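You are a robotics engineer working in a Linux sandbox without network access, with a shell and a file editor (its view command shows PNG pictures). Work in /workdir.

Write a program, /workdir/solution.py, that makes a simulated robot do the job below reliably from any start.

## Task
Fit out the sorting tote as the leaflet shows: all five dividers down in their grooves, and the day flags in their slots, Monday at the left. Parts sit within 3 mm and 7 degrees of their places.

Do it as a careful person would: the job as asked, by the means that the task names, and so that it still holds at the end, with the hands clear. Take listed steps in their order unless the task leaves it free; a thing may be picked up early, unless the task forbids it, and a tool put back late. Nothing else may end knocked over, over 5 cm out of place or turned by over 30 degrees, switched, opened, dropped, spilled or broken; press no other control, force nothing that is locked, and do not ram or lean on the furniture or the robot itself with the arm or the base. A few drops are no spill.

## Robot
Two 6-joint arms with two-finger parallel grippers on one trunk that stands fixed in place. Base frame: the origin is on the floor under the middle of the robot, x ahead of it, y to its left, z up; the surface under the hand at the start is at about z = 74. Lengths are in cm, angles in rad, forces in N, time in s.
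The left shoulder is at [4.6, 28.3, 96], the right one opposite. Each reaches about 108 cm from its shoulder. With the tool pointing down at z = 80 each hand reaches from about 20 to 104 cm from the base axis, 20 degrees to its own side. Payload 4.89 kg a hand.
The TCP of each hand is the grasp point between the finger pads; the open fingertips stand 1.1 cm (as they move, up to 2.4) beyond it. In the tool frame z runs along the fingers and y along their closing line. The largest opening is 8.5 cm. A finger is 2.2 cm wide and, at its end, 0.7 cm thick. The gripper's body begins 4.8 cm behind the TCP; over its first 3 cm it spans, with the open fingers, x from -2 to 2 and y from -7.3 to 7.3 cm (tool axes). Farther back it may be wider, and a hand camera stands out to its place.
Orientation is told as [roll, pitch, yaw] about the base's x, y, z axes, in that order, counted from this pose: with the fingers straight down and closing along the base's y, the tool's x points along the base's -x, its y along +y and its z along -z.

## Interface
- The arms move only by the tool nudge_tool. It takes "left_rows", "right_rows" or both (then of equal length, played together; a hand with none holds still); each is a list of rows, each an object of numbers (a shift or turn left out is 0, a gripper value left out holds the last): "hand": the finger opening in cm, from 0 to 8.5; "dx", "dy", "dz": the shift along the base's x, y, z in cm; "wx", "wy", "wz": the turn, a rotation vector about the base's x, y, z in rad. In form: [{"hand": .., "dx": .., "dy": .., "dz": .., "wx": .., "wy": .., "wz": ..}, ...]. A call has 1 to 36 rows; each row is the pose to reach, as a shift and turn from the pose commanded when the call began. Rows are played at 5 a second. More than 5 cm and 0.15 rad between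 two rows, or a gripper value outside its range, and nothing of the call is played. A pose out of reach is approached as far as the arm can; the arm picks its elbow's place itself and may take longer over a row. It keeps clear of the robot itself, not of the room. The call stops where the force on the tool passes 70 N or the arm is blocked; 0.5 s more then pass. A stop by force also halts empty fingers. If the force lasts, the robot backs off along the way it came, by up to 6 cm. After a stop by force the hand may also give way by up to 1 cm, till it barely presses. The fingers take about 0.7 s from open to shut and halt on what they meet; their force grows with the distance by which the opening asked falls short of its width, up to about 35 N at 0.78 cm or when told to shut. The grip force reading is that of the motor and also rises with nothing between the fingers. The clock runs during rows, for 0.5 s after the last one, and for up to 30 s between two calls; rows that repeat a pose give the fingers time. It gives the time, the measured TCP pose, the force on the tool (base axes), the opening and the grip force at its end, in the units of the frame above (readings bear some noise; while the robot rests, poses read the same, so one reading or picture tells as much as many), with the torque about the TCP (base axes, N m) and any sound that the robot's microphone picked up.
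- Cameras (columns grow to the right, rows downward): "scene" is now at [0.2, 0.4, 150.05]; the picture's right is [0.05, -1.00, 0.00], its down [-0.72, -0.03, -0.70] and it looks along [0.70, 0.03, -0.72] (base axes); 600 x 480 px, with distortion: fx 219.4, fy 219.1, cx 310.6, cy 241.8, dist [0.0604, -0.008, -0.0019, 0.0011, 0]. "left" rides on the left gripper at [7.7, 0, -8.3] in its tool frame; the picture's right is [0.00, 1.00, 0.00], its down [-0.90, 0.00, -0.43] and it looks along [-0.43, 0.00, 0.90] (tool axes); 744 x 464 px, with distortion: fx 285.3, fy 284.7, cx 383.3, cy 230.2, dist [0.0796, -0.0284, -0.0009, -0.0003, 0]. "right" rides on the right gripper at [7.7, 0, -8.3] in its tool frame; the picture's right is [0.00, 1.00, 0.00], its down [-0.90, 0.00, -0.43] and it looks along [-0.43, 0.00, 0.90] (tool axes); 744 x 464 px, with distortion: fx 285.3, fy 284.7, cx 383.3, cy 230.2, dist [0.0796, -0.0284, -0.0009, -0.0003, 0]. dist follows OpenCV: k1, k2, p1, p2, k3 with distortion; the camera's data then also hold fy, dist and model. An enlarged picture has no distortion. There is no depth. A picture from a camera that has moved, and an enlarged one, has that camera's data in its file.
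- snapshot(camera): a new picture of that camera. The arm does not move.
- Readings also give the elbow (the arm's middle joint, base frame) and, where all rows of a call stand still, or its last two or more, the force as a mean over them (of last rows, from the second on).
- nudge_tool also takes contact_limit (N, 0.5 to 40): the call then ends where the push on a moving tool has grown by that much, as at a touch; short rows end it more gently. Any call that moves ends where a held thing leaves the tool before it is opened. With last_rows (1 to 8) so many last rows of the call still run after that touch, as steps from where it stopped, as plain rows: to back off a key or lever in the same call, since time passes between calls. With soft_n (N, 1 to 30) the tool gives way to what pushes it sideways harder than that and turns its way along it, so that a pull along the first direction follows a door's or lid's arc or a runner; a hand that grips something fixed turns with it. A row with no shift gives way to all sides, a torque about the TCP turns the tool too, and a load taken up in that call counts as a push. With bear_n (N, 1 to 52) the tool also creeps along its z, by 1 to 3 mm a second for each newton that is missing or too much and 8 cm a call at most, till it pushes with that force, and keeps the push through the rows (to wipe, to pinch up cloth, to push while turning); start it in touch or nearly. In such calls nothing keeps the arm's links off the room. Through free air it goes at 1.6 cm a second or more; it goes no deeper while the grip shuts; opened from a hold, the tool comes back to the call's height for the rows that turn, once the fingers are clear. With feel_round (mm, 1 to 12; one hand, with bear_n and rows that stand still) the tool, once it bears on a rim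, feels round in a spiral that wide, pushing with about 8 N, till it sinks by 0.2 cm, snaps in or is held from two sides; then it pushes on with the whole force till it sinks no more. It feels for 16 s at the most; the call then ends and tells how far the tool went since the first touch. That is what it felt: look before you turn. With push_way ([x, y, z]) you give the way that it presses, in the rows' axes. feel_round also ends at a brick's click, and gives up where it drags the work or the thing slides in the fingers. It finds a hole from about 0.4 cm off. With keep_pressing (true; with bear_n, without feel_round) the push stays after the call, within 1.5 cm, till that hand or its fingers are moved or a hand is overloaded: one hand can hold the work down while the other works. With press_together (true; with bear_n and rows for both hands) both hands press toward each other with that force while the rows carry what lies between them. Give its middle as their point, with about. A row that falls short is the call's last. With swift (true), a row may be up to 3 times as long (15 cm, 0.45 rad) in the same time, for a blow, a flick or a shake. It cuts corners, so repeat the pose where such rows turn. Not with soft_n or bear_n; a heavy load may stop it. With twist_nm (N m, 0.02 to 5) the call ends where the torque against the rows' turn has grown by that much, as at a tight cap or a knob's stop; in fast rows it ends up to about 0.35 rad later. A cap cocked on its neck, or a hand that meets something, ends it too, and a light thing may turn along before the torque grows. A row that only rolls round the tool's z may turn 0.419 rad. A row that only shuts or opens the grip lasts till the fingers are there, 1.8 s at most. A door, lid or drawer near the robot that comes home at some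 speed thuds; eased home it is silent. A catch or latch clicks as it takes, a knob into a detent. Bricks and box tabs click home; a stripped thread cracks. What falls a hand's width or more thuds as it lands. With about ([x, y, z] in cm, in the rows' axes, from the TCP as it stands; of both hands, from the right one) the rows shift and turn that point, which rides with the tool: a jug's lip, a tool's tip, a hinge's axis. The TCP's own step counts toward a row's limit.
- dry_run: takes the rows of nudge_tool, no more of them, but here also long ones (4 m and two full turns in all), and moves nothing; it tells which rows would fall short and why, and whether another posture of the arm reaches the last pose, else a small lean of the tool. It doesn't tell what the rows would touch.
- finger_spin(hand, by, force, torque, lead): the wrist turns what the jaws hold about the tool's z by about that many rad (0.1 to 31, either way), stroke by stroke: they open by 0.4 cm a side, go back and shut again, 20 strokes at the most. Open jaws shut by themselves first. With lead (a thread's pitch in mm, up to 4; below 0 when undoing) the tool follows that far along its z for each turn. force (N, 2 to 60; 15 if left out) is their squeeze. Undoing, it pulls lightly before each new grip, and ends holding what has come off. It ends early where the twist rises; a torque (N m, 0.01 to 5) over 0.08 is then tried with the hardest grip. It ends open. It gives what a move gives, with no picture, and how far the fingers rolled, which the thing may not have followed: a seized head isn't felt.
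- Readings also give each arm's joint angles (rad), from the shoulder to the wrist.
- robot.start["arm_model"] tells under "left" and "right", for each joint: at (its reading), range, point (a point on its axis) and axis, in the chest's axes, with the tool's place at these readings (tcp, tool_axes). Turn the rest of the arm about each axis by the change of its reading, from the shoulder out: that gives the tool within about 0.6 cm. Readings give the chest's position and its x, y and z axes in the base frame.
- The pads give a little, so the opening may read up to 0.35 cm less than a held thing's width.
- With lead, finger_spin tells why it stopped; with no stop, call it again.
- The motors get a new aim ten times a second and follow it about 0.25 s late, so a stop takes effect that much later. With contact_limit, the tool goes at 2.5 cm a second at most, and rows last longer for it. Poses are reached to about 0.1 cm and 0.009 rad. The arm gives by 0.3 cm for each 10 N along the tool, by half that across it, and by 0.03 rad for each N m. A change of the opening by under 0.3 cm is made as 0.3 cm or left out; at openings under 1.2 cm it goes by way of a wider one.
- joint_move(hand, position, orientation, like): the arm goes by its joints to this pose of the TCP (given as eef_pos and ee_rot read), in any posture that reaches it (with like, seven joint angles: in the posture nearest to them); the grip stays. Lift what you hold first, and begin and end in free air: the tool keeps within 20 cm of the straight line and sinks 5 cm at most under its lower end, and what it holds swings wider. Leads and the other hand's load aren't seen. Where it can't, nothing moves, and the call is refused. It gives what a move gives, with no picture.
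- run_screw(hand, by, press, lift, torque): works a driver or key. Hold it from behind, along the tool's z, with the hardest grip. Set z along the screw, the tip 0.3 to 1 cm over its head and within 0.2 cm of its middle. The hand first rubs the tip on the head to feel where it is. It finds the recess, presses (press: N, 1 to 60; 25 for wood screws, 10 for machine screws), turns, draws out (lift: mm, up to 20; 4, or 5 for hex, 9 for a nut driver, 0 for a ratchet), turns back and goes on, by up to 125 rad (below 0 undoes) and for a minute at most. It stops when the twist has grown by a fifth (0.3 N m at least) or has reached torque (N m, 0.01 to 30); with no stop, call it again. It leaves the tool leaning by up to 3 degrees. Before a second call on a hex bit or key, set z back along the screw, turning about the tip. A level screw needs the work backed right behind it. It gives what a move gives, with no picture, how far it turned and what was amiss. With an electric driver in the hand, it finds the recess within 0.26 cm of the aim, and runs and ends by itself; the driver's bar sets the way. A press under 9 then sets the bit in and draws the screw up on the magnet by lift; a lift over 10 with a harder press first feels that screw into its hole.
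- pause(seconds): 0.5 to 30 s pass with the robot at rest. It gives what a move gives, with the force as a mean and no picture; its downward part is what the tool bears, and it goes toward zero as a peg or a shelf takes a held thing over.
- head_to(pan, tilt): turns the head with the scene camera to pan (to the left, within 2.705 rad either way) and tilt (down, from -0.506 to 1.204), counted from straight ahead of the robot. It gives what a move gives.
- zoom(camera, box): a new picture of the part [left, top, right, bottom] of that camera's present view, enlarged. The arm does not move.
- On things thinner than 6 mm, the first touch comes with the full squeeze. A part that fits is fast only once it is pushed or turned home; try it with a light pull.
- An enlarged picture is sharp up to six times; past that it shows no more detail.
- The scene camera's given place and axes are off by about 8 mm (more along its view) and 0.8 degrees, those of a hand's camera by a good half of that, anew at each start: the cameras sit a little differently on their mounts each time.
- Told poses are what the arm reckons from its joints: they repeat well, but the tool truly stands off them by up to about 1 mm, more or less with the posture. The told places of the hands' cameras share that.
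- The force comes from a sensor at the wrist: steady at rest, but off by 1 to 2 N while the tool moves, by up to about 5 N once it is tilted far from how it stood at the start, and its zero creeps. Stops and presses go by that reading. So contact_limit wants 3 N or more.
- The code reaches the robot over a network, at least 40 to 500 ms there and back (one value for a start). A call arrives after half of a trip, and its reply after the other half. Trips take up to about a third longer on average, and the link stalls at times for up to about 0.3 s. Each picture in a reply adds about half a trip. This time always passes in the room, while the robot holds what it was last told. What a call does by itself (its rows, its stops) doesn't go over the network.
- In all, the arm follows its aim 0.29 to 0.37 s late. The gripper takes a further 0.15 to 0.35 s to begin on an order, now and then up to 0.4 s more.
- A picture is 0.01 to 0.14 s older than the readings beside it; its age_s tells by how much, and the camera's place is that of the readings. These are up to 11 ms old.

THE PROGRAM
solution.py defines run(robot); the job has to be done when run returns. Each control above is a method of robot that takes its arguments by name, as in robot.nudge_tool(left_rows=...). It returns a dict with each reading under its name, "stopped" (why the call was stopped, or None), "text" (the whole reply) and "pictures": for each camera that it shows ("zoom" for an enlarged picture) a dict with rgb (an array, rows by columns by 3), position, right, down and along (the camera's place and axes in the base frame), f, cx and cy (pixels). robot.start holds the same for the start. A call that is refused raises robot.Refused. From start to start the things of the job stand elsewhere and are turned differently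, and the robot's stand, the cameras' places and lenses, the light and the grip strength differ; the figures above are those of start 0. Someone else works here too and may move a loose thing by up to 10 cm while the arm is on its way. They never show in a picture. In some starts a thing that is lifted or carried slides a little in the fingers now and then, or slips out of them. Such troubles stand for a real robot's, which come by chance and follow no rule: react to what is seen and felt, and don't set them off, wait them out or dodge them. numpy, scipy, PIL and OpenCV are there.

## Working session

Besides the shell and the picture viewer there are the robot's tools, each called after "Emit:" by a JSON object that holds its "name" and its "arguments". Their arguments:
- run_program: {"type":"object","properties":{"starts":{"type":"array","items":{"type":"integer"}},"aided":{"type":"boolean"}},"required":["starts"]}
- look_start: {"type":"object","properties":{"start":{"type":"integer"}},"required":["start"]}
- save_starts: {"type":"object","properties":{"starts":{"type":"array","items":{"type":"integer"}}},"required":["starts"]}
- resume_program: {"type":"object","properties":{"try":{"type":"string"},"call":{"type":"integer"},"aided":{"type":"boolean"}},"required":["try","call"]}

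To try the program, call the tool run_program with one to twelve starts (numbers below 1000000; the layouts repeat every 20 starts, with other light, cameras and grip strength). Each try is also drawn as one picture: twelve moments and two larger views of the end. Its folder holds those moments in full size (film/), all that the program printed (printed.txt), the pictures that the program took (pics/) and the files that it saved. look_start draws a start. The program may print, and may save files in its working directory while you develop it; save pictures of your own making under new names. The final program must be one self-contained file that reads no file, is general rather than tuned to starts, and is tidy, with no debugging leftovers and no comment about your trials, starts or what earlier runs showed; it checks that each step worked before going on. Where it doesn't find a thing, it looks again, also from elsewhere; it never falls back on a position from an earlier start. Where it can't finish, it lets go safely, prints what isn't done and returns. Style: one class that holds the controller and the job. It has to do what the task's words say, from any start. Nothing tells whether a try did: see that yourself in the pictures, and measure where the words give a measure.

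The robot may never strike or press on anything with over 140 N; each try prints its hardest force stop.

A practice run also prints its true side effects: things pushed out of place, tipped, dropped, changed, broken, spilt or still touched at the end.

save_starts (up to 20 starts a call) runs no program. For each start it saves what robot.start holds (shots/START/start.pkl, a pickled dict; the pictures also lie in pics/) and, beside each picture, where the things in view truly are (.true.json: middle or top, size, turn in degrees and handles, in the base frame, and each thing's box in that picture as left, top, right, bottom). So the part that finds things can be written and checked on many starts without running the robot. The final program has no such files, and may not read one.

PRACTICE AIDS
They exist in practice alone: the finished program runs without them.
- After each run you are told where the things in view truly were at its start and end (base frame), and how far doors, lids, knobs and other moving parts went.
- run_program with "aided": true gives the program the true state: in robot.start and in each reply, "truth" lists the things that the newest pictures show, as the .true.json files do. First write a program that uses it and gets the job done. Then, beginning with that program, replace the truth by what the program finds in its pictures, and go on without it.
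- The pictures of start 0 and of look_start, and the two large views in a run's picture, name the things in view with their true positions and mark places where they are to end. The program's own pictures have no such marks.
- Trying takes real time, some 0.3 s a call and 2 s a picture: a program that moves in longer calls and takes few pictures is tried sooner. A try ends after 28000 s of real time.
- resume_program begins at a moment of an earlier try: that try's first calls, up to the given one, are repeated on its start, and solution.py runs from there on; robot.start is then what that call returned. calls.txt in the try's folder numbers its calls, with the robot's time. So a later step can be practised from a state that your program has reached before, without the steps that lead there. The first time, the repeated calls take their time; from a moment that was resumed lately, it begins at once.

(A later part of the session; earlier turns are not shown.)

```bash
cd /workdir && cat fitting.py search.py
```

```text
def body(kind, colour, pose, give):
    """A thing to be fitted; `give` tells how far its pose may be off, along and about its axes."""
    return {"kind": kind, "colour": colour, "pose": pose, "give": np.array(give, float)}


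def best_of(things):
    return max(things, key=lambda thing: thing["seen"] * thing["share"])


def outline(view, camera, thing, others):
    """Points of a thing's outline that a camera should see, their pixels and outward directions."""
    points, one, two = EDGES[thing["kind"]]
    to_camera = inv(camera) @ thing["pose"]
    eye = inv(to_camera)[:3, 3]
    keep = (((eye - points) * one).sum(1) > 0) != (((eye - points) * two).sum(1) > 0)
    if thing["kind"] == "tote":
        keep &= points[:, 2] > 0.1
    points, along, out = points[keep], np.cross(one, two)[keep], (one + two)[keep]
    corners = points + 0.03 * out
    across = np.cross(along, points - eye)
    across *= np.sign((across * out).sum(1, keepdims=True)) / norm(across, axis=1, keepdims=True)
    points = points + ROUNDING[thing["kind"]] * (across - out)
    pixels = project(view, apply(to_camera, points))
    keep = in_picture(view, pixels, 4)
    keep &= ~ray_hits(BOXES[thing["kind"]], eye, corners, np.inf)
    for pose, boxes in others:
        there = inv(pose) @ thing["pose"]
        keep &= ~ray_hits(boxes, apply(there, eye), apply(there, points), 1.0)
    points, along, out, pixels = points[keep], along[keep], out[keep], pixels[keep]
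    tangent = project(view, apply(to_camera, points + 0.02 * along)) - pixels
    normal = tangent[:, ::-1] * (1, -1) / (norm(tangent, axis=1, keepdims=True) + 1e-9)
    outward = project(view, apply(to_camera, points + 0.02 * out)) - pixels
    return points, pixels, normal * np.sign((normal * outward).sum(1, keepdims=True))


def find_edges(view, colour, pixels, normals, reach):
    """How far along each normal the colour ends, in pixels; NaN where it does not within reach."""
    span = np.ceil(reach.max()) + 5
    steps = np.arange(-span, span + 0.1, 0.5)
    lines = pixels[:, None] + steps[:, None] * normals[:, None]
    sideways = normals[:, None, ::-1] * (1, -1)
    profile = sum(sample(view["rgb"], lines + k * sideways, cv2.INTER_CUBIC) for k in (-1, 0, 1)) / 3
    # The tote's edge is a change of hue; brightness alone would also answer to the leaflet behind it.
    signal = profile - (colour == "blue") * profile.mean(2, keepdims=True)
    slope = norm(gaussian_filter1d(signal, 1.8, axis=1, order=1), axis=2)
    like = likeness(gaussian_filter1d(profile, 1.2, axis=1), colour)
    fall = np.roll(like, 5, axis=1) - np.roll(like, -5, axis=1)
    before, after = np.roll(slope, 1, axis=1), np.roll(slope, -1, axis=1)
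    allowed = (slope >= before) & (slope > after) & (fall > 0.25) & (slope > 0.008)
    allowed &= (abs(steps) <= reach[:, None]) & in_picture(view, lines, 3)
    score = allowed * fall * np.sqrt(slope) * (1 - 0.5 * (steps / reach[:, None]) ** 2)
    best = (np.arange(len(pixels)), score.argmax(1))
    bend = before[best] - 2 * slope[best] + after[best] - 1e-9
    return np.where(score[best] > 0, steps[best[1]] + 0.25 * (before - after)[best] / bend, np.nan)


def fit_outlines(views, things, reach, others=(), calibrate=False):
    """Moves things, and the cameras as far as they may be off, till the outlines lie on the edges.

    Each thing gets its new "pose", the pose's "spread", the number of outline points "seen" on an
    edge, their "share" of those in view and the "span" of its length that they cover. Returns the
    correction of the cameras' common mount.
    """
    stations = sorted({view["station"] for view in views})
    give = np.concatenate(
        [thing["give"] for thing in things]
        + [next(view["give"] for view in views if view["station"] == name) for name in stations]
        + [np.array([1, 1, 1, 0.03, 0.03, 0.03]) * calibrate]) + 1e-6
    change = np.zeros(len(give))
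    first = [thing["pose"] for thing in things]

    def moved(block):
        return frame(change[6 * block:6 * block + 3], change[6 * block + 3:6 * block + 6])

    mount = len(things) + len(stations)
    for width in [*np.geomspace(reach, min(reach, 0.05), 6), 0.03]:
        slopes, notes = [np.zeros((0, len(give)))], [np.zeros((0, 6))]
        for view, (index, thing) in itertools.product(views, enumerate(things)):
            station = len(things) + stations.index(view["station"])
            camera = view["pose"] @ moved(station) @ moved(mount)
            hiding = [(t["pose"], BOXES[t["kind"]]) for t in things if t is not thing]
            points, pixels, normals = outline(view, camera, thing, [*hiding, *others, *view["hands"]])
            if len(points) == 0:
                continue
            to_camera = inv(camera) @ thing["pose"]
            local = apply(to_camera, points)
            scale = view["f"] / local[:, 2]
            window = np.clip(width * scale, 2.0, 90)
            pull = np.stack([((project(view, local + 1e-3 * axis) - pixels) * normals).sum(1) * 1e3
                             for axis in np.eye(3)], 1)
            slope = np.zeros((len(points), len(give)))
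            own = pull @ to_camera[:3, :3]
            slope[:, 6 * index:6 * index + 6] = np.c_[own, np.cross(points, own)]
            for block in (station, mount):
                slope[:, 6 * block:6 * block + 6] = -np.c_[pull, np.cross(local, pull)]
            slopes.append(slope)
            notes.append(np.stack(np.broadcast_arrays(
                find_edges(view, thing["colour"], pixels, normals, window), np.hypot(0.4, 0.012 * scale),
                window, index, view["judge"], points[:, 0]), 1))
        misses, blur, search, owner, judge, place = np.concatenate(notes).T
        found = np.isfinite(misses)
        slopes, step = np.concatenate(slopes)[found], np.zeros(len(give))
        for tolerance in (0.5, 0.3, 0.2, 0.15, 0.15):
            rest = misses[found] - slopes @ step
            soft = np.maximum(tolerance * search[found], blur[found])
            weight = 1 / (1 + (rest / soft) ** 2) ** 2 / (1.5 * soft) ** 2
            hessian = slopes.T @ (weight[:, None] * slopes) + np.diag(give ** -2.0)
            step = np.linalg.solve(hessian, slopes.T @ (weight * misses[found]) - change / give ** 2)
        change += step
        for index, thing in enumerate(things):
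            thing["pose"] = first[index] @ moved(index)
    good = np.zeros(len(misses), bool)
    good[found] = abs(misses[found] - slopes @ step) < 2.5 * blur[found]
    for view in views:
        view["fitted"] = view["pose"] @ moved(len(things) + stations.index(view["station"])) @ moved(mount)
    spread = np.sqrt(np.diag(inv(hessian)))
    for index, thing in enumerate(things):
        own, length = owner == index, TOPS[thing["kind"]][2]
        thing["seen"] = int((good * own * judge).sum())
        thing["share"] = thing["seen"] / max((own * judge).sum(), 1)
        thing["span"] = np.mean(np.histogram(place[good & own] / length, 10, (-0.5, 0.5))[0] > 1)
        thing["spread"] = spread[6 * index:6 * index + 6]
    return moved(mount)



def white_of(rgb):
    """The colour that a camera gives to white, judged by the table's wood."""
    rgb = cv2.blur(rgb, (5, 5))[::2, ::2].reshape(-1, 3) + 1.0
    red, blue = np.log(rgb[:, 0] / rgb[:, 1]), np.log(rgb[:, 2] / rgb[:, 1])
    wood = (red - blue > 0.2) & (red - blue < 0.6) & (red > -0.02) & (red < 0.3) & (rgb[:, 1] > 70)
    return (np.median(rgb[wood], 0) / WOOD_TINT).astype(np.float32)


def match_top(views, kind, colour, centre, radius, count):
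    """The likeliest poses of an upright thing near a centre, from the look of its top."""
    foot, level, length, width, border = TOPS[kind]
    step = min(border / 3, 0.4)
    axis = np.arange(-radius, radius, step)
    ground = np.stack([*np.meshgrid(axis + centre[0], axis + centre[1]), np.full((len(axis),) * 2, level)], -1)
    shown = np.zeros(ground.shape[:2], np.float32)
    for view in views:
        pixels = project(view, apply(inv(view["pose"]), ground))
        rgb = sample(view["rgb"], pixels)
        bright = rgb[..., 1] if colour == "grey" else 1
        shown += likeness(rgb, colour) * bright * in_picture(view, pixels) / len(views)
    along, across, rim = (int(size / step / 2) * 2 + 1 for size in (length, width, border))
    best, turn = np.zeros_like(shown), np.zeros_like(shown)
    for yaw in np.arange(-np.pi / 2, np.pi / 2, min(border / length, 0.1)):
        warp = cv2.getRotationMatrix2D((len(axis) / 2,) * 2, np.degrees(yaw), 1)
        turned = cv2.warpAffine(shown, warp, shown.shape)
        sides = cv2.blur(turned, (rim, rim))
        sides = [np.roll(sides, sign * ((across + rim) // 2), 0) for sign in (-1, 1)]
        bar = cv2.blur(turned, (rim, across)) - np.maximum(*sides) / 2 - sum(sides) / 4
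        bar = np.clip(bar, 0, 0.5 if colour == "grey" else 1)
        ends = cv2.blur(bar, (2 * rim + 1, 1))
        ends = [np.roll(ends, sign * (along // 2 + rim + 1), 1) for sign in (-1, 1)]
        score = cv2.blur(bar, (along, 1)) - sum(ends) / 3
        score = cv2.warpAffine(score, warp, shown.shape, flags=cv2.WARP_INVERSE_MAP | cv2.INTER_LINEAR)
        turn[score > best] = yaw
        best = np.maximum(best, score)
    poses = []
    while len(poses) < count and best.max() > 0.06:
        peak = np.unravel_index(best.argmax(), best.shape)
        poses.append(upright(*ground[peak][:2], foot, turn[peak]))
        offset = abs(apply(inv(poses[-1]), ground))
        best[(offset[..., 0] < length / 2) & (offset[..., 1] < width / 2 + 2 * border)] = 0
    return poses
```

```bash
cd /workdir && cat ctl.py
```

```text
class ToteFitter:
    """Drives the two arms and their cameras, and fits the parts into the tote."""

    def __init__(self, robot):
        self.robot, self.state = robot, robot.start
        pictures = robot.start["pictures"]
        self.aim = {hand: self.pose(hand) for hand in SIDE}
        self.mount = {hand: inv(self.pose(hand)) @ self.told(pictures[hand]) for hand in SIDE}
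        self.mount["scene"] = np.eye(4)
        self.give = {camera: (0.03, 0.001) for camera in SIDE} | {"scene": (1.0, 0.02)}
        self.white = {camera: white_of(picture["rgb"]) for camera, picture in pictures.items()}
        self.tote = None
        self.parts = [self.part("long divider", "long", "grey", GROOVE_X, 0, FLOOR, -np.pi / 2)]
        self.parts += [self.part(f"short divider {k + 1}", "short", "grey", GROOVE_X, (k - 1.5) * BAY, FLOOR, 0)
                       for k in range(4)]
        self.parts += [self.part(f"{colour} flag", "flag", colour, SLOT_X, (2 - k) * BAY, FLAG_FOOT, np.pi / 2)
                       for k, colour in enumerate(DAYS)]

    @staticmethod
    def part(name, kind, colour, *place):
        return {"name": name, "kind": kind, "colour": colour, "place": upright(*place), "done": False}

    # Motion

    def pose(self, hand):
        turn = Rotation.from_euler("xyz", self.state[hand + "_ee_rot"]).as_rotvec()
        return frame(self.state[hand + "_eef_pos"], turn)

    def gap(self, hand):
        return self.state[hand + "_finger_gap"]

    def holds(self, hand):
        return 0.15 < self.gap(hand) < 1.2

    def move(self, hand, goal, opening=None, speed=12.0, limit=None):
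        """Takes a hand straight to a pose, gently if a push is limited; False if it was stopped."""
        start = self.aim[hand]
        way = np.r_[goal[:3, 3] - start[:3, 3], turn_of(goal @ inv(start))]
        count = int(max(norm(way[:3]) / (0.2 * speed), norm(way[3:]) / min(0.095, 0.02 * speed))) + 1
        shares = np.arange(count + 1) / count
        shares = np.r_[shares if limit else shares * shares * (3 - 2 * shares), 1]
        options = {"contact_limit": limit} if limit else {}
        fingers = {} if opening is None else {"hand": opening}
        for first in range(0, count + 1, 36):
            rows = [dict(zip(("dx", "dy", "dz", "wx", "wy", "wz"), map(float, share * way)), **fingers)
                    for share in shares[first + 1:first + 37] - shares[first]]
            self.state = self.robot.nudge_tool(**{hand + "_rows": rows}, **options)
            if self.state["stopped"]:
                self.aim[hand] = self.pose(hand)
                return False
        # Readings scatter round the commanded pose, so they correct its estimate only in part.
        off = norm(self.pose(hand)[:3, 3] - goal[:3, 3])
        self.aim[hand] = between(goal, self.pose(hand), 1.0 if off > 0.5 else 0.0 if limit else 0.3)
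        return True

    def shift(self, hand, x, y, z, **options):
        return self.move(hand, upright(x, y, z) @ self.aim[hand], **options)

    def rise(self, hand, height, **options):
        return self.aim[hand][2, 3] > height - 0.5 or self.shift(
            hand, 0, 0, height - self.aim[hand][2, 3], **options)

    def grip(self, hand, opening):
        self.state = self.robot.nudge_tool(**{hand + "_rows": [{"hand": opening}]})

    def park(self, hand):
        self.rise(hand, TABLE + 16)
        self.move(hand, upright(48, 46 * SIDE[hand], TABLE + 26))

    # Sight

    @staticmethod
    def told(picture):
        axes = np.c_[picture["right"], picture["down"], picture["along"]]
        return frame(picture["position"], Rotation.from_matrix(axes).as_rotvec())

    def look(self, camera, points=None):
        """A new view from a camera, enlarged round some points if they are given."""
        whole = self.robot.start["pictures"][camera]
        pose = (self.pose(camera) if camera in SIDE else self.told(whole)) @ self.mount[camera]
        if points is None:
            picture = self.robot.snapshot(camera=camera)["pictures"][camera]
        else:
            size = np.array(whole["rgb"].shape[1::-1])
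            pixels = np.clip(project(whole, apply(inv(pose), points)), 0, size)
            low, high = pixels.min(0), pixels.max(0)
            half = size * np.clip(((high - low + 16) / size).max(), 1 / 6, 1) / 2
            middle = np.clip((low + high) / 2, half, size - half)
            box = [int(round(v)) for v in (*(middle - half), *(middle + half))]
            picture = self.robot.zoom(camera=camera, box=box)["pictures"]["zoom"]
        if camera not in SIDE:
            pose = self.told(picture) @ self.mount[camera]
        return dict(picture, rgb=picture["rgb"] / self.white[camera], pose=pose, camera=camera,
                    station=(camera, self.state["clock"]), give=np.repeat(self.give[camera], 3),
                    hands=[(self.pose(hand), hand_boxes(self.gap(hand))[:-1]) for hand in SIDE])

    def fit(self, views, things, reach, calibrate=False):
        """Fits things to views; the hands' views judge the fit, as an arm may hide the scene."""
        by_hand = any(view["camera"] in SIDE for view in views)
        for view in views:
            view["judge"] = view["camera"] in SIDE or not by_hand
        others = [(self.tote @ part["place"], BOXES[part["kind"]]) for part in self.parts if part["done"]]
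        return fit_outlines(views, things, reach, others, calibrate)

    def tote_body(self, pose=None, give=1.0):
        return body("tote", "blue", self.tote if pose is None else pose, (give, give, 0.03, 0, 0, 0.06 * give))

    def find_tote(self, views, calibrate=False):
        """Looks for the tote all over the table; with calibrate, also corrects the views' camera."""
        found = []
        for pose, along in itertools.product(match_top(views, "tote", "blue", (62, 0), 45, 2), (0, -2, 2, -4, 4)):
            tote = self.tote_body(pose @ upright(along, 0, 0), 3.0)
            tote["mount"] = self.fit(views, [tote], 2.0, calibrate)
            tote["camera"] = views[0]["fitted"]
            if tote["share"] > (0.8 if calibrate else 0.6) and tote["seen"] > 50:
                found.append(tote)
                if tote["share"] > 0.95:
                    break
        if not found:
            return None
        tote = best_of(found)
        self.tote = tote["pose"]
        self.mount[views[0]["camera"]] = self.mount[views[0]["camera"]] @ tote["mount"]
        return tote

    def table_view(self):
        return self.look("scene", list(itertools.product((45, 90), (-42, 42), [TABLE])))

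    def calibrate_hand(self, hand):
        """Finds how a hand's camera truly sits, from five views of the tote."""
        views, side = [], SIDE[hand]
        for x, y, z, yaw, pitch in ((-3, 10, 19, 0, 0), (-3, 5, 17, -1.4, 0), (-8, 0, 16, 0, -0.35),
                                    (-3, -5, 17, 1.4, 0), (-3, -10, 19, 0, 0)):
            self.move(hand, self.tote @ upright(x, y * side, z, yaw * side) @ frame(turn=(0, pitch, 0)))
            views.append(self.look(hand))
        self.park(hand)
        return self.find_tote(views, calibrate=True)

    def calibrate(self):
        """Finds the tote and makes all three cameras agree on it."""
        for _ in range(4):
            right = self.find_tote([self.table_view()]) and self.calibrate_hand("right")
            if not right:
                continue
            view = self.look("scene", corners("tote", self.tote @ np.diag([1.3, 1.3, 2, 1])))
            scene, left = self.find_tote([view]), self.calibrate_hand("left")
            if scene and left and norm(left["pose"][:3, 3] - right["pose"][:3, 3]) < 0.5:
                self.mount["scene"] = inv(view["pose"]) @ self.tote @ inv(scene["pose"]) @ scene["camera"]
                self.give["scene"] = (0.1, 0.001)
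                return True
        return False

    def search(self, hand, part):
        """The pose of a part that stands ready, looked for from one vantage after another."""
        kind, views = part["kind"], []
        self.rise(hand, TABLE + 16)
        for x, y in ((-4, 26), (-4, 36), (4, 30), (4, 44), (-10, 44), (0, 14), (-8, 4)):
            centre = self.tote[:2, 3] + (x, y * SIDE[hand])
            self.move(hand, upright(*centre, TABLE + 25), 8.5)
            views = views[-1:] + [self.look(hand)]
            if len(views) < 2:
                continue
            found = []
            for pose in match_top(views, kind, part["colour"], centre, 32, 5):
                if (abs(apply(inv(self.tote), pose[:3, 3])[:2]) > (9.5, 17)).any():
                    pose = pose @ upright(0, 0, 0, np.pi * (kind == "flag" and yaw_of(pose) < 0))
                    for along in (-BAY, 0, BAY) if kind == "long" else (0,):
                        found.append(body(kind, part["colour"], pose @ upright(along, 0, 0),
                                          (2, 1, 0.05, 0.003, 0.003, 0.3)))
                        self.fit(views, found[-1:], 1.0)
            found = [thing for thing in found
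                     if thing["share"] > 0.6 and thing["span"] > (0.95 if kind == "long" else 0.75)]
            if found:
                best = best_of(found)
                if kind == "short":
                    found = [thing for thing in found if thing["share"] > 0.85 * best["share"]]
                    best = min(found, key=lambda thing: thing["pose"][1, 3])
                return best["pose"]
        return None

    def measure(self, hand, part, pose, give, reach=0.6):
        """Fits the tote and a part at it, seen by the hand and by the scene camera together."""
        kind = part["kind"]
        views = [self.look(hand), self.look("scene", np.r_[corners(kind, pose), corners("tote", self.tote)])]
        if self.holds(hand):
            near = apply(self.pose(hand), [(-min(TOPS[kind][2] / 2, 8), 0, -6), (-5, 0, 0), (0, 0, 0)])
            views.append(self.look(hand, near))
        tote, thing = self.tote_body(), body(kind, part["colour"], pose, give)
        self.fit(views, [tote, thing], reach)
        if tote["share"] < 0.6 or tote["seen"] < 25:
            return None
        self.tote = tote["pose"]
        return thing

    # The job

    def fetch(self, hand, part):
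        """Takes a part from its stand and lifts it clear."""
        kind, pose = part["kind"], self.search(hand, part)
        if pose is None:
            return False
        hold = frame(HOLD[kind])
        self.move(hand, pose @ hold @ upright(3, 0, 7), 2.6)
        thing = body(kind, part["colour"], pose, (0.5, 0.5, 0.05, 0.003, 0.003, 0.05))
        self.fit([self.look(hand)], [thing], 0.6)
        pose = thing["pose"]
        if not (thing["share"] > 0.5 and self.move(hand, pose @ hold @ upright(0, 0, 3.5))
                and self.move(hand, pose @ hold, speed=2.5, limit=6)):
            return False
        self.grip(hand, 0.0)
        if not self.holds(hand):
            self.grip(hand, 2.6)
            return False
        held = inv(self.pose(hand)) @ pose
        part["held"] = frame((held[0, 3], 0, held[2, 3]), (0, turn_of(held)[1], 0))
        return True

    def carry(self, hand, part):
        """Lifts a held part and brings it over its seat, along its own line of the tote."""
        kind, start = part["kind"], self.aim[hand] @ part["held"]
        over = self.tote @ part["place"] @ upright(0, 0, HOVER[kind] + 1.5)
        aside = np.clip((inv(self.tote) @ start)[1, 3], -16, 16)
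        entry = self.tote @ upright(0, aside - part["place"][1, 3], 0) @ inv(self.tote) @ over
        if kind == "long":
            entry = upright(-8, 0, 1) @ over
        lifted = upright(0, 0, max(entry[2, 3] - start[2, 3], 0)) @ start
        lane = upright(min(entry[0, 3] - start[0, 3], 0), 0, 0) @ lifted
        for pose, speed in ((lifted, 6), (lane, 8), (entry, 8), (over, 8)):
            if not self.put(hand, part, inv(self.tote @ part["place"]) @ pose, speed):
                return False
        return self.holds(hand)

    def put(self, hand, part, pose, speed, limit=None):
        """Moves a held part to a pose in the frame of its seat."""
        return self.move(hand, self.tote @ part["place"] @ pose @ inv(part["held"]), speed=speed, limit=limit)

    def height(self, hand, part):
        return (inv(self.tote @ part["place"]) @ self.pose(hand) @ part["held"])[2, 3]

    def enter(self, hand, part):
        """Gets a divider's two ends into their grooves: one first, which then leads the other."""
        half, rim = TOPS[part["kind"]][2] / 2, RIM - FLOOR
        steps = ((0.2, 0.6, 1.3, 2.0, 6), (0.2, -0.65, 1.3, 1.0, 5), (-0.05, -0.65, 1.3, 0.5, 10),
                 (-0.3, -0.65, 0.0, 0.3, 10), (-0.25, -1.6, 0.0, 1.0, 7))
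        for along, up, slant, speed, limit in steps:
            pose = frame((along - half, 0, rim + up), (0, -slant / half / 2, 0)) @ upright(half, 0, 0)
            if not self.put(hand, part, pose, speed, limit) or (
                    slant == 0 and norm(self.state[hand + "_ft_torque"]) > 0.4):
                return False
        return True

    def insert(self, hand, part):
        """Measures how the part sits in the hand and where the tote is, and pushes the part home."""
        kind = part["kind"]
        for _ in range(6):
            self.put(hand, part, upright(0, 0, HOVER[kind]), 2.5, 6)
            if not self.holds(hand):
                return False
            give = (0.08, 0.05, 0.5, 0.005, 0.02, 0.005) if kind == "flag" else (0.5, 0.08, 0.5, 0.005, 0.1, 0.005)
            thing = self.measure(hand, part, self.pose(hand) @ part["held"], give)
            if thing is None:
                self.rise(hand, TABLE + 16)
                if self.find_tote([self.table_view()]):
                    self.carry(hand, part)
                continue
            part["held"] = inv(self.pose(hand)) @ thing["pose"]
            if self.put(hand, part, upright(0, 0, 1.8), 2.0, 6) if kind == "flag" else self.enter(hand, part):
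                self.put(hand, part, upright(-0.25 * (kind != "flag"), 0, -0.6), 1.2, 12)
                if self.holds(hand) and self.height(hand, part) < 0.6:
                    return True
            self.shift(hand, 0, 0, HOVER[kind] - self.height(hand, part), speed=2.5)
        return False

    def press(self, hand, part):
        """Presses on a part's top with shut fingers; True if it is felt at the height of its seat."""
        top = self.tote @ part["place"] @ upright(0, 0, HEIGHT[part["kind"]] + fingertip(0))
        top = top @ upright(0, 0, 0, np.pi * ((inv(top) @ self.aim[hand])[0, 0] < 0))
        self.move(hand, top @ upright(0, 0, 1.5), 0.0, speed=4)
        touched = not self.move(hand, top @ upright(0, 0, -0.8), speed=1.2, limit=8)
        off = self.pose(hand)[2, 3] - top[2, 3]
        print("press", round(off, 2))
        self.shift(hand, 0, 0, 7)
        return touched and abs(off) < 0.25

    def seated(self, hand, part):
        """Looks whether a part that was let go sits in its place."""
        thing = self.measure(hand, part, self.tote @ part["place"], (0.1, 0.1, 0.3, 0.01, 0.02, 0.01))
        if thing is None:
            return False
        off = inv(self.tote @ part["place"]) @ thing["pose"]
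        return thing["share"] > 0.3 and norm(off[:3, 3]) < 0.25 and norm(turn_of(off)) < 0.06

    def install(self, part):
        hand = "right" if part["kind"] == "flag" else "left"
        for _ in range(2):
            if self.fetch(hand, part):
                break
        else:
            return False
        if not (self.carry(hand, part) and self.insert(hand, part)):
            return False
        self.grip(hand, 2.2)
        self.shift(hand, 0, 0, 4)
        ok = self.press(hand, part)
        self.seated(hand, part)
        return ok

    def work(self):
        for hand in SIDE:
            self.park(hand)
        if not self.calibrate():
            print("The tote was not found.")
            return
        for part in self.parts:
            if part["colour"] == DAYS[0]:
                self.park("left")
            part["done"] = self.install(part)
            if not part["done"]:
                print("Not done:", part["name"])
                [self.park(hand) for hand in SIDE]
                self.look("scene", corners("tote", self.tote @ np.diag([2.5, 2.8, 2, 1])))
                break
        for hand in SIDE:
            self.park(hand)


def run(robot):
    ToteFitter(robot).work()
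```

```bash
cd /workdir && cat loose.py; echo ------; cat dev.py; echo ------; cat drop.py; echo -----; cat exp4.py; echo -----; cat t_loose.py; echo ----; cat dv.py
```

```text
def evidence(view, colour, hiding):
    """A picture of +0.5 where a colour shows and -0.5 where not; 0 behind things that hide it."""
    shown = likeness(cv2.blur(view["rgb"], (3, 3)), colour).astype(np.float32) - 0.5
    for pose, boxes in hiding:
        for box in boxes:
            points = np.array(list(itertools.product(*np.linspace(box[::2], box[1::2], 5).T)))
            pixels = project(view, apply(inv(view["pose"]) @ pose, points))
            if (pixels[:, 0] > -1e3).sum() > 2:
                cv2.fillConvexPoly(shown, cv2.convexHull(pixels[pixels[:, 0] > -1e3].astype(np.int32)), 0)
    shown[[0, -1]], shown[:, [0, -1]] = 0, 0
    return shown


def read(view, shown, points):
    pixels = np.clip(project(view, points) + 0.5, 0, np.array(shown.shape[::-1]) - 1).astype(int)
    return shown[pixels[..., 1], pixels[..., 0]]


def silhouette_scores(views, maps, kind, centres, turns, border):
    """How well a flat part's colour fills each of many poses and ends round them; 1 at best."""
    half, middle = TOPS[kind][2] / 2, HEIGHT[kind] / 2
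    along = np.linspace(-0.85, 0.85, 3 if kind == "flag" else 7) * half
    rim = [(x, z * middle, 0, z) for x in along for z in (-1, 1)]
    rim += [(x * half, z * middle, x, 0) for x in (-1, 1) for z in (-0.6, 0, 0.6)]
    if kind == "flag":
        rim = [(x, 2.1, 0, 1) for x in along] + [(0, -2.1, 0, -1)] + [
            (x * side, z, a * side, b) for side in (-1, 1)
            for x, z, a, b in ((1.9, 1.6, 1, 0), (1.9, -0.2, 1, 0), (1.6, -0.7, 0, -1), (0.8, -1.7, 1, 0))]
    rim = np.array(rim)
    rim, out = (np.insert(rim[:, k:k + 2], 1, 0, 1) for k in (0, 2))
    inside, scores = np.r_[rim - 0.4 * out, 0.4 * rim[::2]], 0
    for view, shown in zip(views, maps):
        axes = view["pose"][:3, :3].T @ turns.as_matrix()
        ray = apply(inv(view["pose"]), centres)[:, None]
        sight = ray @ axes
        ahead, through = sight @ out.T, sight[..., 1:2]
        beside = abs(through)[..., 0, None] * out - (np.sign(through) * ahead)[:, 0, :, None] * (0, 1, 0)
        ring = rim + (border + 0.2) * beside / norm(beside, axis=2, keepdims=True)
        for points, sign in ((inside, 1), (ring, -1)):
            scores = scores + sign * read(view, shown, points @ axes.transpose(0, 2, 1) + ray).mean(1)
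    return scores / len(views)


def match_loose(views, kind, colour, centre, hiding, count):
    """The likeliest poses of a part that may lie any way near a centre."""
    rng = np.random.default_rng(0)
    maps = [evidence(view, colour, [*hiding, *view["hands"]]) for view in views]
    cloud = rng.uniform((-22, -22, 0), (22, 22, 11), (300000, 3)) + (*centre, TABLE)
    shown = sum(read(view, image, apply(inv(view["pose"]), cloud)) for view, image in zip(views, maps))
    cloud = cloud[shown > max(0.5 * shown.max(), 0.3)]
    if len(cloud) == 0:
        return []
    pitch = np.pi if kind == "flag" else 0.3
    centres = rng.choice(cloud, 40000)
    turns = Rotation.from_euler("xyz" if kind != "flag" else "yxz", rng.uniform(-1, 1, (40000, 3)) * (
        (np.pi / 2, pitch, np.pi / 2) if kind != "flag" else (np.pi, np.pi / 2, np.pi / 2)))
    scores = silhouette_scores(views, maps, kind, centres, turns, 0.7)
    # The best pose of each cell of space goes on, so that one part does not crowd out the others.
    order = np.argsort(-scores)
    cell = np.round(centres[order] / (0.4 if kind == "flag" else 1.3))
    keep = order[np.sort(np.unique(cell, axis=0, return_index=True)[1])[:150]]
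    centres, turns = centres[keep], turns[keep]
    for size in np.geomspace(1, 0.15, 14):
        steps = rng.normal(size=(len(keep), 24, 6)) * size * (np.arange(24) > 0)[:, None]
        steps = (steps * (rng.random(steps.shape) < 0.6)).reshape(-1, 6)
        swing = 0.7 / np.array([HEIGHT[kind], TOPS[kind][2], TOPS[kind][2]]) * 2
        turns = turns[np.repeat(np.arange(len(keep)), 24)] * Rotation.from_rotvec(steps[:, 3:] * swing)
        centres = np.repeat(centres, 24, 0) + turns.apply(steps[:, :3] * (TOPS[kind][2] / 10 + 0.2, 0.5, 0.7))
        scores = silhouette_scores(views, maps, kind, centres, turns, 0.25 + 0.4 * size).reshape(-1, 24)
        best = scores.argmax(1) + 24 * np.arange(len(keep))
        centres, turns, scores = centres[best], turns[best], scores.max(1)
    chosen = []
    for index in np.argsort(-scores):
        if scores[index] > 0.25 and all(norm(centres[index] - centres[other]) > 1.5 for other in chosen):
            chosen.append(index)
    return [(frame(centres[k], turns[k].as_rotvec()) @ upright(0, 0, -HEIGHT[kind] / 2), scores[k]) for k in chosen[:count]]


def find_loose(views, kind, colour, centre, hiding):
    """All parts of a kind that the views show, however they lie, the clearest first."""
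    found, middle = [], upright(0, 0, HEIGHT[kind] / 2)
    for pose, score in match_loose(views, kind, colour, centre, hiding[1:], 3 if kind != "short" else 8):
        trials = []
        for angle in np.arange(0, 6, np.pi / 2 if kind == "flag" else np.pi):
            trials.append(body(kind, colour, pose @ middle @ frame(turn=(0, angle, 0)) @ inv(middle), (1, 1, 1, 0.3, 0.3, 0.3)))
            fit_outlines(views, trials[-1:], 0.6, hiding)
        thing = best_of(trials)
        thing["score"], thing["trials"] = score, [(t["seen"], round(t["share"], 2)) for t in trials]
        found.append(thing)
    return sorted(found, key=lambda thing: -thing["seen"] * thing["share"])
------

import pickle, time, builtins
LOG=open('log.txt','w')
def log(*a): builtins.print(*a,file=LOG,flush=True)
np.set_printoptions(precision=3, suppress=True, linewidth=200)
def fmt(T): return f"[{T[0,3]:.2f} {T[1,3]:.2f} {T[2,3]:.2f} | "+" ".join(f"{a:.3f}" for a in Rotation.from_matrix(T[:3,:3]).as_euler('xyz'))+"]"
class Spy:
    def __init__(s, robot): s.r=robot; s.start=robot.start; s.n=0; s.np=0; s.truth=[]; s.Refused=robot.Refused; s.note(robot.start,True)
    def note(s,o,quiet=False):
        for x in [x for x in o.get('truth') or [] if 'shirt' not in x['name'] and 'tilt' in x and 'yaw' in x]:
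            same=[t for t in s.truth if t['name']==x['name']]
            if any(norm(np.subtract(t['centre'],x['centre']))<.25 and abs(t['yaw']-x['yaw'])<1.5 and abs(t['tilt']-x['tilt'])<1.5 for t in same): continue
            if same and x['name']!='short divider': s.truth.remove(same[0])
            s.truth.append(x)
            if not quiet and same: log('    TRUE',x['name'],x['centre'],'yaw',x['yaw'],'tilt',x['tilt'],x['foot_top_z'],'' if x['name']=='short divider' else f"was {same[0]['centre']} {same[0]['yaw']}")
    def __getattr__(s,name):
        def f(**k):
            o=getattr(s.r,name)(**k); s.n+=1
            if name in('snapshot','zoom'):
                for p in o['pictures'].values(): p['id']=s.np
                s.np+=1
            if name=='nudge_tool':
              for h in SIDE:
               if h+'_rows' in k:
                r=k[h+'_rows']; l=r[-1]
                extra=[x for x in o['text'].split('\n') if not x.startswith(('clock','left','right','chest','head','truth'))]
                log(f"  #{s.n} t{o['clock']} {h[0]} n{len(r)} d({l.get('dx',0):.2f},{l.get('dy',0):.2f},{l.get('dz',0):.2f}) {l.get('hand','')} cl{k.get('contact_limit','')} -> {o[h+'_eef_pos']} {o[h+'_ee_rot']} F{o[h+'_force']} T{o[h+'_ft_torque']} gap{o[h+'_finger_gap']} {'STOP '+o['stopped'].split(':')[1][:40] if o['stopped'] and ':' in o['stopped'] else o['stopped'] or ''} {' / '.join(x[:80] for x in extra if not x.startswith('stopped'))}")
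            s.note(o)
            return o
        return f
FITS=[]
_fit=fit_outlines
def fit_outlines(views,things,reach,others=(),calibrate=False):
    before=[dict(t) for t in things]
    m=_fit(views,things,reach,others,calibrate)
    FITS.append(dict(views=[{k:v for k,v in w.items() if k!='rgb'} for w in views],before=before,after=[dict(t) for t in things],reach=reach,others=others,calibrate=calibrate,mount=m))
    for t,b in zip(things,before): log(f" fit{len(FITS)-1} {[w['id'] for w in views]} {t['kind']} {t['colour']} {fmt(t['pose'])} d{fmt(inv(b['pose'])@t['pose'])} seen {t['seen']} share {t['share']:.2f} span {t['span']:.1f} sp {t['spread']}")
    if calibrate: log('  mount',fmt(m))
    return m
def _traced(name):
    g=getattr(ToteFitter,name)
    def f(s,*a,**k):
        r=g(s,*a,**k); p=[x for x in a if isinstance(x,dict) and 'name' in x]
        log(f"> {name} {p[0]['name'] if p else ''} = {fmt(r) if isinstance(r,np.ndarray) and r.shape==(4,4) else 'obj' if isinstance(r,(dict,list)) else r}", 'held '+fmt(p[0]['held']) if p and 'held' in p[0] else '')
        return r
    setattr(ToteFitter,name,f)
for _n in [n for n in vars(ToteFitter) if callable(getattr(ToteFitter,n)) and n not in '__init__ part pose gap holds move shift rise grip park told look fit tote_body table_view put height work'.split()]: _traced(_n)
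_look=ToteFitter.look
def look(s,c,points=None):
    v=_look(s,c,points); v['white']=s.white[c]; return v
ToteFitter.look=look
_put=ToteFitter.put
def put(s,hand,part,pose,*a,**k):
    r=_put(s,hand,part,pose,*a,**k); log('   rel',fmt(inv(s.tote@part['place'])@s.pose(hand)@part['held']),'want',fmt(pose)); return r
ToteFitter.put=put
def run(robot):
    t0=time.time()
    try: ToteFitter(Spy(robot)).work()
    finally: pickle.dump(FITS,open('fits.pkl','wb')); print('real',round(time.time()-t0),'cpu',round(time.process_time()))
def print(*a):
    if str(a[0])[0].isupper(): builtins.print(*a)
    log(*a)
------

class Dropper(Spy):
    """opens the fingers at a chosen row after arming"""
    fuse=None
    def nudge_tool(s,**k):
        f=Spy.__getattr__(s,'nudge_tool')
        for h in SIDE:
            r=k.get(h+'_rows')
            if r and s.fuse is not None and s.hand==h:
                if s.fuse<len(r):
                    n=int(s.fuse); r=[dict(x) for x in r[:n+4]]
                    for x in r[n:]: x['hand']=2.4
                    s.fuse=None; f(**{**k,h+'_rows':r}); o=f(**{h+'_rows':[{'hand':0.}]}); log('DROPPED'); s.dropped=True
                    return dict(o,stopped='the held thing left the tool')
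                s.fuse-=len(r)
        o=f(**k)
        for h in SIDE:
            r=k.get(h+'_rows')
            if r and s.plan is not None and r==[{'hand':0.0}] and .2<o[h+'_finger_gap']<1.2: s.fuse,s.hand,s.plan=s.plan,h,None
        return o
    plan=None; dropped=False
-----

class Dropper(Spy):
    """opens the fingers at a chosen row after arming"""
    fuse=None
    def nudge_tool(s,**k):
        f=Spy.__getattr__(s,'nudge_tool')
        for h in SIDE:
            r=k.get(h+'_rows')
            if r and s.fuse is not None and s.hand==h:
                if s.fuse<len(r):
                    n=int(s.fuse); r=[dict(x) for x in r[:n+4]]
                    for x in r[n:]: x['hand']=2.4
                    s.fuse=None; f(**{**k,h+'_rows':r}); o=f(**{h+'_rows':[{'hand':0.}]}); log('DROPPED'); s.dropped=True
                    return dict(o,stopped='the held thing left the tool')
                s.fuse-=len(r)
        o=f(**k)
        for h in SIDE:
            r=k.get(h+'_rows')
            if r and s.plan is not None and r==[{'hand':0.0}] and .2<o[h+'_finger_gap']<1.2: s.fuse,s.hand,s.plan=s.plan,h,None
        return o
    plan=None; dropped=False

def run(robot):
    R=Dropper(robot); s=ToteFitter(R); rng=np.random.default_rng(int(1000*robot.start['left_eef_pos'][0]+robot.start['right_eef_pos'][2]*77))
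    for hand in SIDE: s.park(hand)
    s.calibrate(); out=[]
    first=int(rng.choice([0,0,0,1,1,2,3,4])); drops={first,min(first+1,4),min(first+2,4),5,6,7,8}
    try:
      for i,p in [(i,s.parts[i]) for i in (5,6,7,8,0,1,2,3,4)]:
        hand='left' if i<5 else 'right'
        
        if i not in drops:
            if i<first: p['done']=s.install(p)
            continue
        R.plan=int(rng.integers(3,20) if rng.random()<.7 else rng.integers(20,32)); plan=R.plan; R.dropped=False
        if s.fetch(hand,p): s.carry(hand,p)
        if not R.dropped:
            R.plan=R.fuse=None
            if s.holds(hand): s.grip(hand,2.4)
            else: continue
        c=s.pose(hand)[:2,3]; s.rise(hand,TABLE+16); V=[]
        for d in ((-10,-7),(-10,7),(0,7),(0,-7)):
            s.move(hand,upright(*(c+d),TABLE+25),8.5); V.append(s.look(hand))
        s.park(hand); V.append(s.look('scene',[(c[0]+a,c[1]+b,TABLE) for a in(-20,20) for b in (-22,22)]))
        tr=R.r.snapshot(camera='scene'); R.np+=1
        out.append(dict(part=dict(p),plan=plan,centre=c,tote=s.tote,done=[q['done'] for q in s.parts],views=[{k:w for k,w in v.items() if k!='rgb'} for v in V],truth=tr['truth']))
    finally: pickle.dump(out,open('drops.pkl','wb')); pickle.dump(FITS,open('fits.pkl','wb'))
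-----
from dv import *
import time
exec(open('loose.py').read())
np.set_printoptions(precision=2,suppress=True,linewidth=220)
PL=[upright(GROOVE_X,0,FLOOR,-np.pi/2)]+[upright(GROOVE_X,(k-1.5)*BAY,FLOOR) for k in range(4)]+[upright(SLOT_X,(2-k)*BAY,FLAG_FOOT,np.pi/2) for k in range(5)]
KD=['long']+['short']*4+['flag']*5
def prep(d):
    V=[fill(v,d['P']) for v in d['views']]
    for v in V: v['judge']=True
    hid=[(d['tote'],BOXES['tote'])]+[(d['tote']@PL[i],BOXES[KD[i]]) for i in range(10) if d['done'][i]]
    return V,hid
if __name__=='__main__':
  res={}; ims=[]
  for d in cases('runs/012*'):
    p=d['part']; kind=p['kind']
    if not (d['id'] in sys.argv[1:] or kind in sys.argv[1:]): continue
    V,hid=prep(d); t0=time.time()
    found=find_loose(V,kind,p['colour'],d['centre'],hid); res[d['id']]=found
    T=[t for t in d['truth'] if t['name'].startswith(p['colour']+' day' if kind=='flag' else kind+' div')]
    line=f"{d['id']:5s} {time.time()-t0:.0f}s"
    for f in found[:1 if kind!='short' and len(sys.argv)<3 else 6]:
        c=apply(f['pose'],(0,0,HEIGHT[kind]/2)); e=min([norm(c-t['centre']) for t in T]+[99]); t=min(T,key=lambda t:norm(c-t['centre'])) if T else {'tilt':-1}
        line+=f" | e{e:.1f} {np.degrees(np.arccos(f['pose'][2,2])):.0f}/{t['tilt']} {f['seen']} {f['share']:.2f} {f['score']:.2f}"
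    print(line,flush=True)
    if d['id'] in sys.argv[1:]: ims+=[(draw({k:w for k,w in v.items() if k!='fitted'},[f for f in found if f['share']>.35],hid),d['id']) for v in (V[0],V[2],V[4])]
  pickle.dump(res,open('loose_%s.pkl'%sys.argv[1].replace(':','_'),'wb'))
  if ims: mont(ims,'v/m.jpg',3,.7,1.2)
----
from ov import *
def cases(pat):
    for run in sorted(glob.glob(pat)):
        if not os.path.exists(run+'/drops.pkl'): continue
        P=pics(run)
        for k,d in enumerate(pickle.load(open(run+'/drops.pkl','rb'))): d['id']=f"{run.split('start')[1]}:{k}"; d['P']=P; d['run']=run; yield d
if __name__=='__main__':
  ims=[]
  for d in cases('runs/012*'):
    if (d['part']['kind']=='flag')!=(sys.argv[1]=='flag'): continue
    v=fill(d['views'][-1],d['P']); im=v['raw']
    if sys.argv[1]=='flag':
        t=[t for t in d['truth'] if t['name'].startswith(d['part']['colour']+' day')]
        c=project(v,apply(inv(v['pose']),t[0]['centre'] if t else [*d['centre'],75])); c=np.clip(c,(100,80),(500,400)).astype(int)
        im=im[c[1]-80:c[1]+80,c[0]-100:c[0]+100]
    else: im=cv2.resize(im[60:420,60:540],None,fx=.55,fy=.55,interpolation=cv2.INTER_AREA)
    ims.append((im,f"{d['id']} {d['part']['name'][:2]} t{d['plan']}"))
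  mont(ims,'v/m.jpg',8 if sys.argv[1]=='flag' else 6,1,1.3)
```

```bash
cd /workdir && cat exp3.py; ls runs | tr '\n' ' '; grep -rhi "dry\|fall short\|fell short\|out of reach" runs/*/printed.txt runs/*/log.txt 2>/dev/null | cut -c1-330 | sort | uniq -c | sort -rn | head -12; cat o1.txt; cat ov.py lg.sh mont.py
```

```text
def run(robot):
    s=ToteFitter(Spy(robot)); R=s.robot
    for hand in SIDE: s.park(hand)
    s.find_tote([s.table_view()]); s.calibrate('right'); s.calibrate_scene()
    cam=s.told(R.start['pictures']['scene'])@s.mount['scene']
    out=[]
    # hand square to the scene camera's line of sight
    P=frame((50,-5,104),(0,0.8,0)) 
    for yaw in (0,1.57):
        G=frame((48,-8,100),(0,-0.75,0))@upright(0,0,0,yaw)
        G=frame((48,-8,100),(0,0.75,0))@upright(0,0,0,yaw)
        s.move('right',G)
        for o in ((0,3.8,6.0,8.5) if yaw==0 else (0.8,)):
            s.grip('right',o); s.state=R.pause(seconds=.5)
            v=s.look('scene',apply(s.pose('right'),list(itertools.product((-8,8),(-8,8),(-3,16)))))
            out.append(({k:w for k,w in v.items() if k!='rgb'},s.pose('right'),s.gap('right')))
    pickle.dump(out,open('hand.pkl','wb'))
    s.park('right')
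    p=s.parts[5]; s.fetch('right',p)
    s.rise('right',98); 
    for yaw in (0,np.pi):
        s.move('right',upright(50,-20,100,np.pi/2-yaw)); s.look('scene',apply(s.pose('right'),[(-3,-3,-6),(3,3,2)]))
    pickle.dump(FITS,open('fits.pkl','wb'))
    print(R.start['arm_model'])
002_start0 003_start0 004_start0 005_start0 006_start0 006_start1 007_start1 007_start10 007_start11 007_start12 007_start2 007_start3 007_start4 007_start5 007_start6 007_start7 007_start8 007_start9 008_start6 009_start0 009_start10 009_start13 009_start14 009_start15 009_start16 009_start17 009_start2 009_start3 009_start4 009_start5 009_start9 010_start0 010_start10 010_start13 010_start14 010_start15 010_start16 010_start17 010_start2 010_start3 010_start4 010_start5 010_start9 011_start14 012_start1 012_start11 012_start12 012_start13 012_start16 012_start18 012_start19 012_start3 012_start6 012_start7 012_start8 012_start9 1:0   2s | e1.3 41/0 375 0.48 0.81
1:1   2s | e0.8 25/90 312 0.40 0.67
1:2   2s | e0.2 1/0 620 0.93 0.75
1:3   2s | e0.2 90/90 743 0.89 0.68
11:0  2s | e0.2 16/15 627 0.82 0.69
11:1  2s | e0.1 95/90 637 0.75 0.81
11:2  2s | e0.2 88/90 644 0.79 0.58
11:3  2s | e0.4 15/0 493 0.64 0.69
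12:0  3s | e0.1 91/90 805 0.92 0.88
12:1  3s | e0.8 18/0 353 0.45 0.79
12:2  3s | e0.2 24/24 753 0.94 0.99
12:3  3s | e1.1 113/90 390 0.49 0.86
13:0  3s | e0.2 86/86 675 0.89 0.88
13:1  3s | e0.2 52/52 704 0.93 0.77
13:2  3s | e0.3 53/52 666 0.92 0.88
13:3  3s | e2.3 111/87 292 0.34 0.63
16:0  3s | e0.1 95/90 687 0.80 0.83
16:1  3s | e0.6 141/0 339 0.43 0.79
16:2  3s | e0.2 1/0 646 0.80 0.79
16:3  3s | e0.3 75/76 706 0.81 0.76
18:0  3s | e0.1 89/90 713 0.92 0.82
18:1  3s | e0.9 28/0 344 0.42 0.76
18:2  3s | e1.0 52/0 385 0.47 0.92
18:3  3s | e0.2 78/78 752 0.90 0.81
19:0  3s | e0.3 9/0 518 0.65 0.57
19:1  3s | e2.3 148/0 343 0.45 0.75
19:2  3s | e0.1 90/90 557 0.65 0.77
19:3  3s | e1.8 43/0 341 0.45 0.82
3:0   3s | e0.1 91/90 475 0.65 0.63
3:1   3s | e0.2 1/0 644 0.83 0.80
3:2   3s | e0.2 1/0 608 0.94 0.86
3:3   3s | e0.1 1/0 579 0.75 0.72
6:0   3s | e0.2 0/0 525 0.80 0.78
6:1   3s | e0.2 1/0 623 0.78 0.67
6:2   2s | e0.2 105/103 700 0.83 0.98
6:3   3s | e1.3 153/0 375 0.49 0.76
7:0   3s | e0.1 93/90 599 0.86 0.84
7:1   2s | e2.0 76/90 172 0.60 0.57
7:2   3s | e0.5 145/0 411 0.51 0.92
7:3   3s | e1.5 161/0 458 0.60 0.76
8:0   3s | e0.2 0/0 535 0.80 0.82
8:1   3s | e0.1 87/90 616 0.71 0.76
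8:2   3s | e0.6 146/0 407 0.51 0.70
8:3   3s | e0.5 94/90 423 0.50 0.80
9:0   3s | e0.5 11/0 461 0.58 0.72
9:1   3s | e0.1 0/0 683 0.88 0.85
9:2   2s | e0.2 0/0 627 0.93 0.75
9:3   2s | e1.3 150/0 364 0.48 0.78
import sys,glob,pickle,re,os,numpy as np,cv2
exec(open('head.py').read()); exec(open('fitting.py').read()); exec(open('search.py').read())
from mont import mont
def pics(run): return [f for f in sorted(glob.glob(run+'/pics/*.png')) if not os.path.basename(f).startswith('000')]
def load(run):
    F=pickle.load(open(run+'/fits.pkl','rb')); return F,pics(run)
def fill(v,P):
    v=dict(v); v['raw']=cv2.imread(P[v['id']])[...,::-1].copy(); v['rgb']=v['raw'].astype(np.float32)/v['white']; return v
def draw(v,things,others,mount=np.eye(4)):
    im=v['raw'].copy(); cam=v.get('fitted',v['pose']@mount)
    for t in things:
        hid=[(u['pose'],BOXES[u['kind']]) for u in things if u is not t]
        pts,px,n=outline(v,cam,t,[*hid,*others,*v['hands']])
        if not len(pts): continue
        m=find_edges(v,t['colour'],px,n,np.full(len(px),2.5))
        for p,e in zip(px,m): cv2.circle(im,tuple(np.round(p*8).astype(int)),6,(0,255,0) if abs(e)<1 else (255,255,0) if np.isfinite(e) else (255,0,0),-1,shift=3)
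    return im
if __name__=='__main__':
    run=sys.argv[1]; F,P=load(run); ims=[]
    for a in sys.argv[2:]:
        if a[0]=='p': ims.append((cv2.imread(P[int(a[1:])])[...,::-1].copy(),a)); continue
        f=F[int(a)]
        for v in f['views']: v=fill(v,P); ims.append((draw(v,f['after'],f['others'],f['mount']),f"fit{a} p{v['id']}"))
    n=len(ims); mont(ims,'v/m.jpg',3 if n>4 else 2,0.8 if n>4 else 1,1.2)
#!/bin/bash
# condensed log
grep -v "shirt" $(ls $1/log.txt $1/printed.txt 2>/dev/null | head -1) | grep -v "^  #.*gap[0-9.]*  *$\|TRUE\|^> measure\|^> carry\|^> fetch.*True\|^> search.*\]" | sed 's/ sp \[.*//; s/held \[.*//' | cut -c1-${2:-170}
import pickle,sys,numpy as np,cv2
def mont(imgs,out,cols=2,scale=1.0,gain=1.0):
    H=max(i.shape[0] for i,_ in imgs); W=max(i.shape[1] for i,_ in imgs)
    rows=(len(imgs)+cols-1)//cols
    M=np.zeros((rows*H,cols*W,3),np.uint8)
    for k,(i,n) in enumerate(imgs):
        i=np.clip(255*(i/255.)**(1/gain),0,255).astype(np.uint8).copy()
        cv2.putText(i,n,(5,18),0,0.6,(255,255,0),2)
        M[(k//cols)*H:(k//cols)*H+i.shape[0],(k%cols)*W:(k%cols)*W+i.shape[1]]=i
    if scale!=1: M=cv2.resize(M,None,fx=scale,fy=scale,interpolation=cv2.INTER_AREA)
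    cv2.imwrite(out,M[...,::-1])
if __name__=='__main__':
    L=pickle.load(open(sys.argv[1],'rb'))
    mont([(L[n]['rgb'],n) for n in sys.argv[3:]],'v/m.png',2,1.0,float(sys.argv[2]))
```

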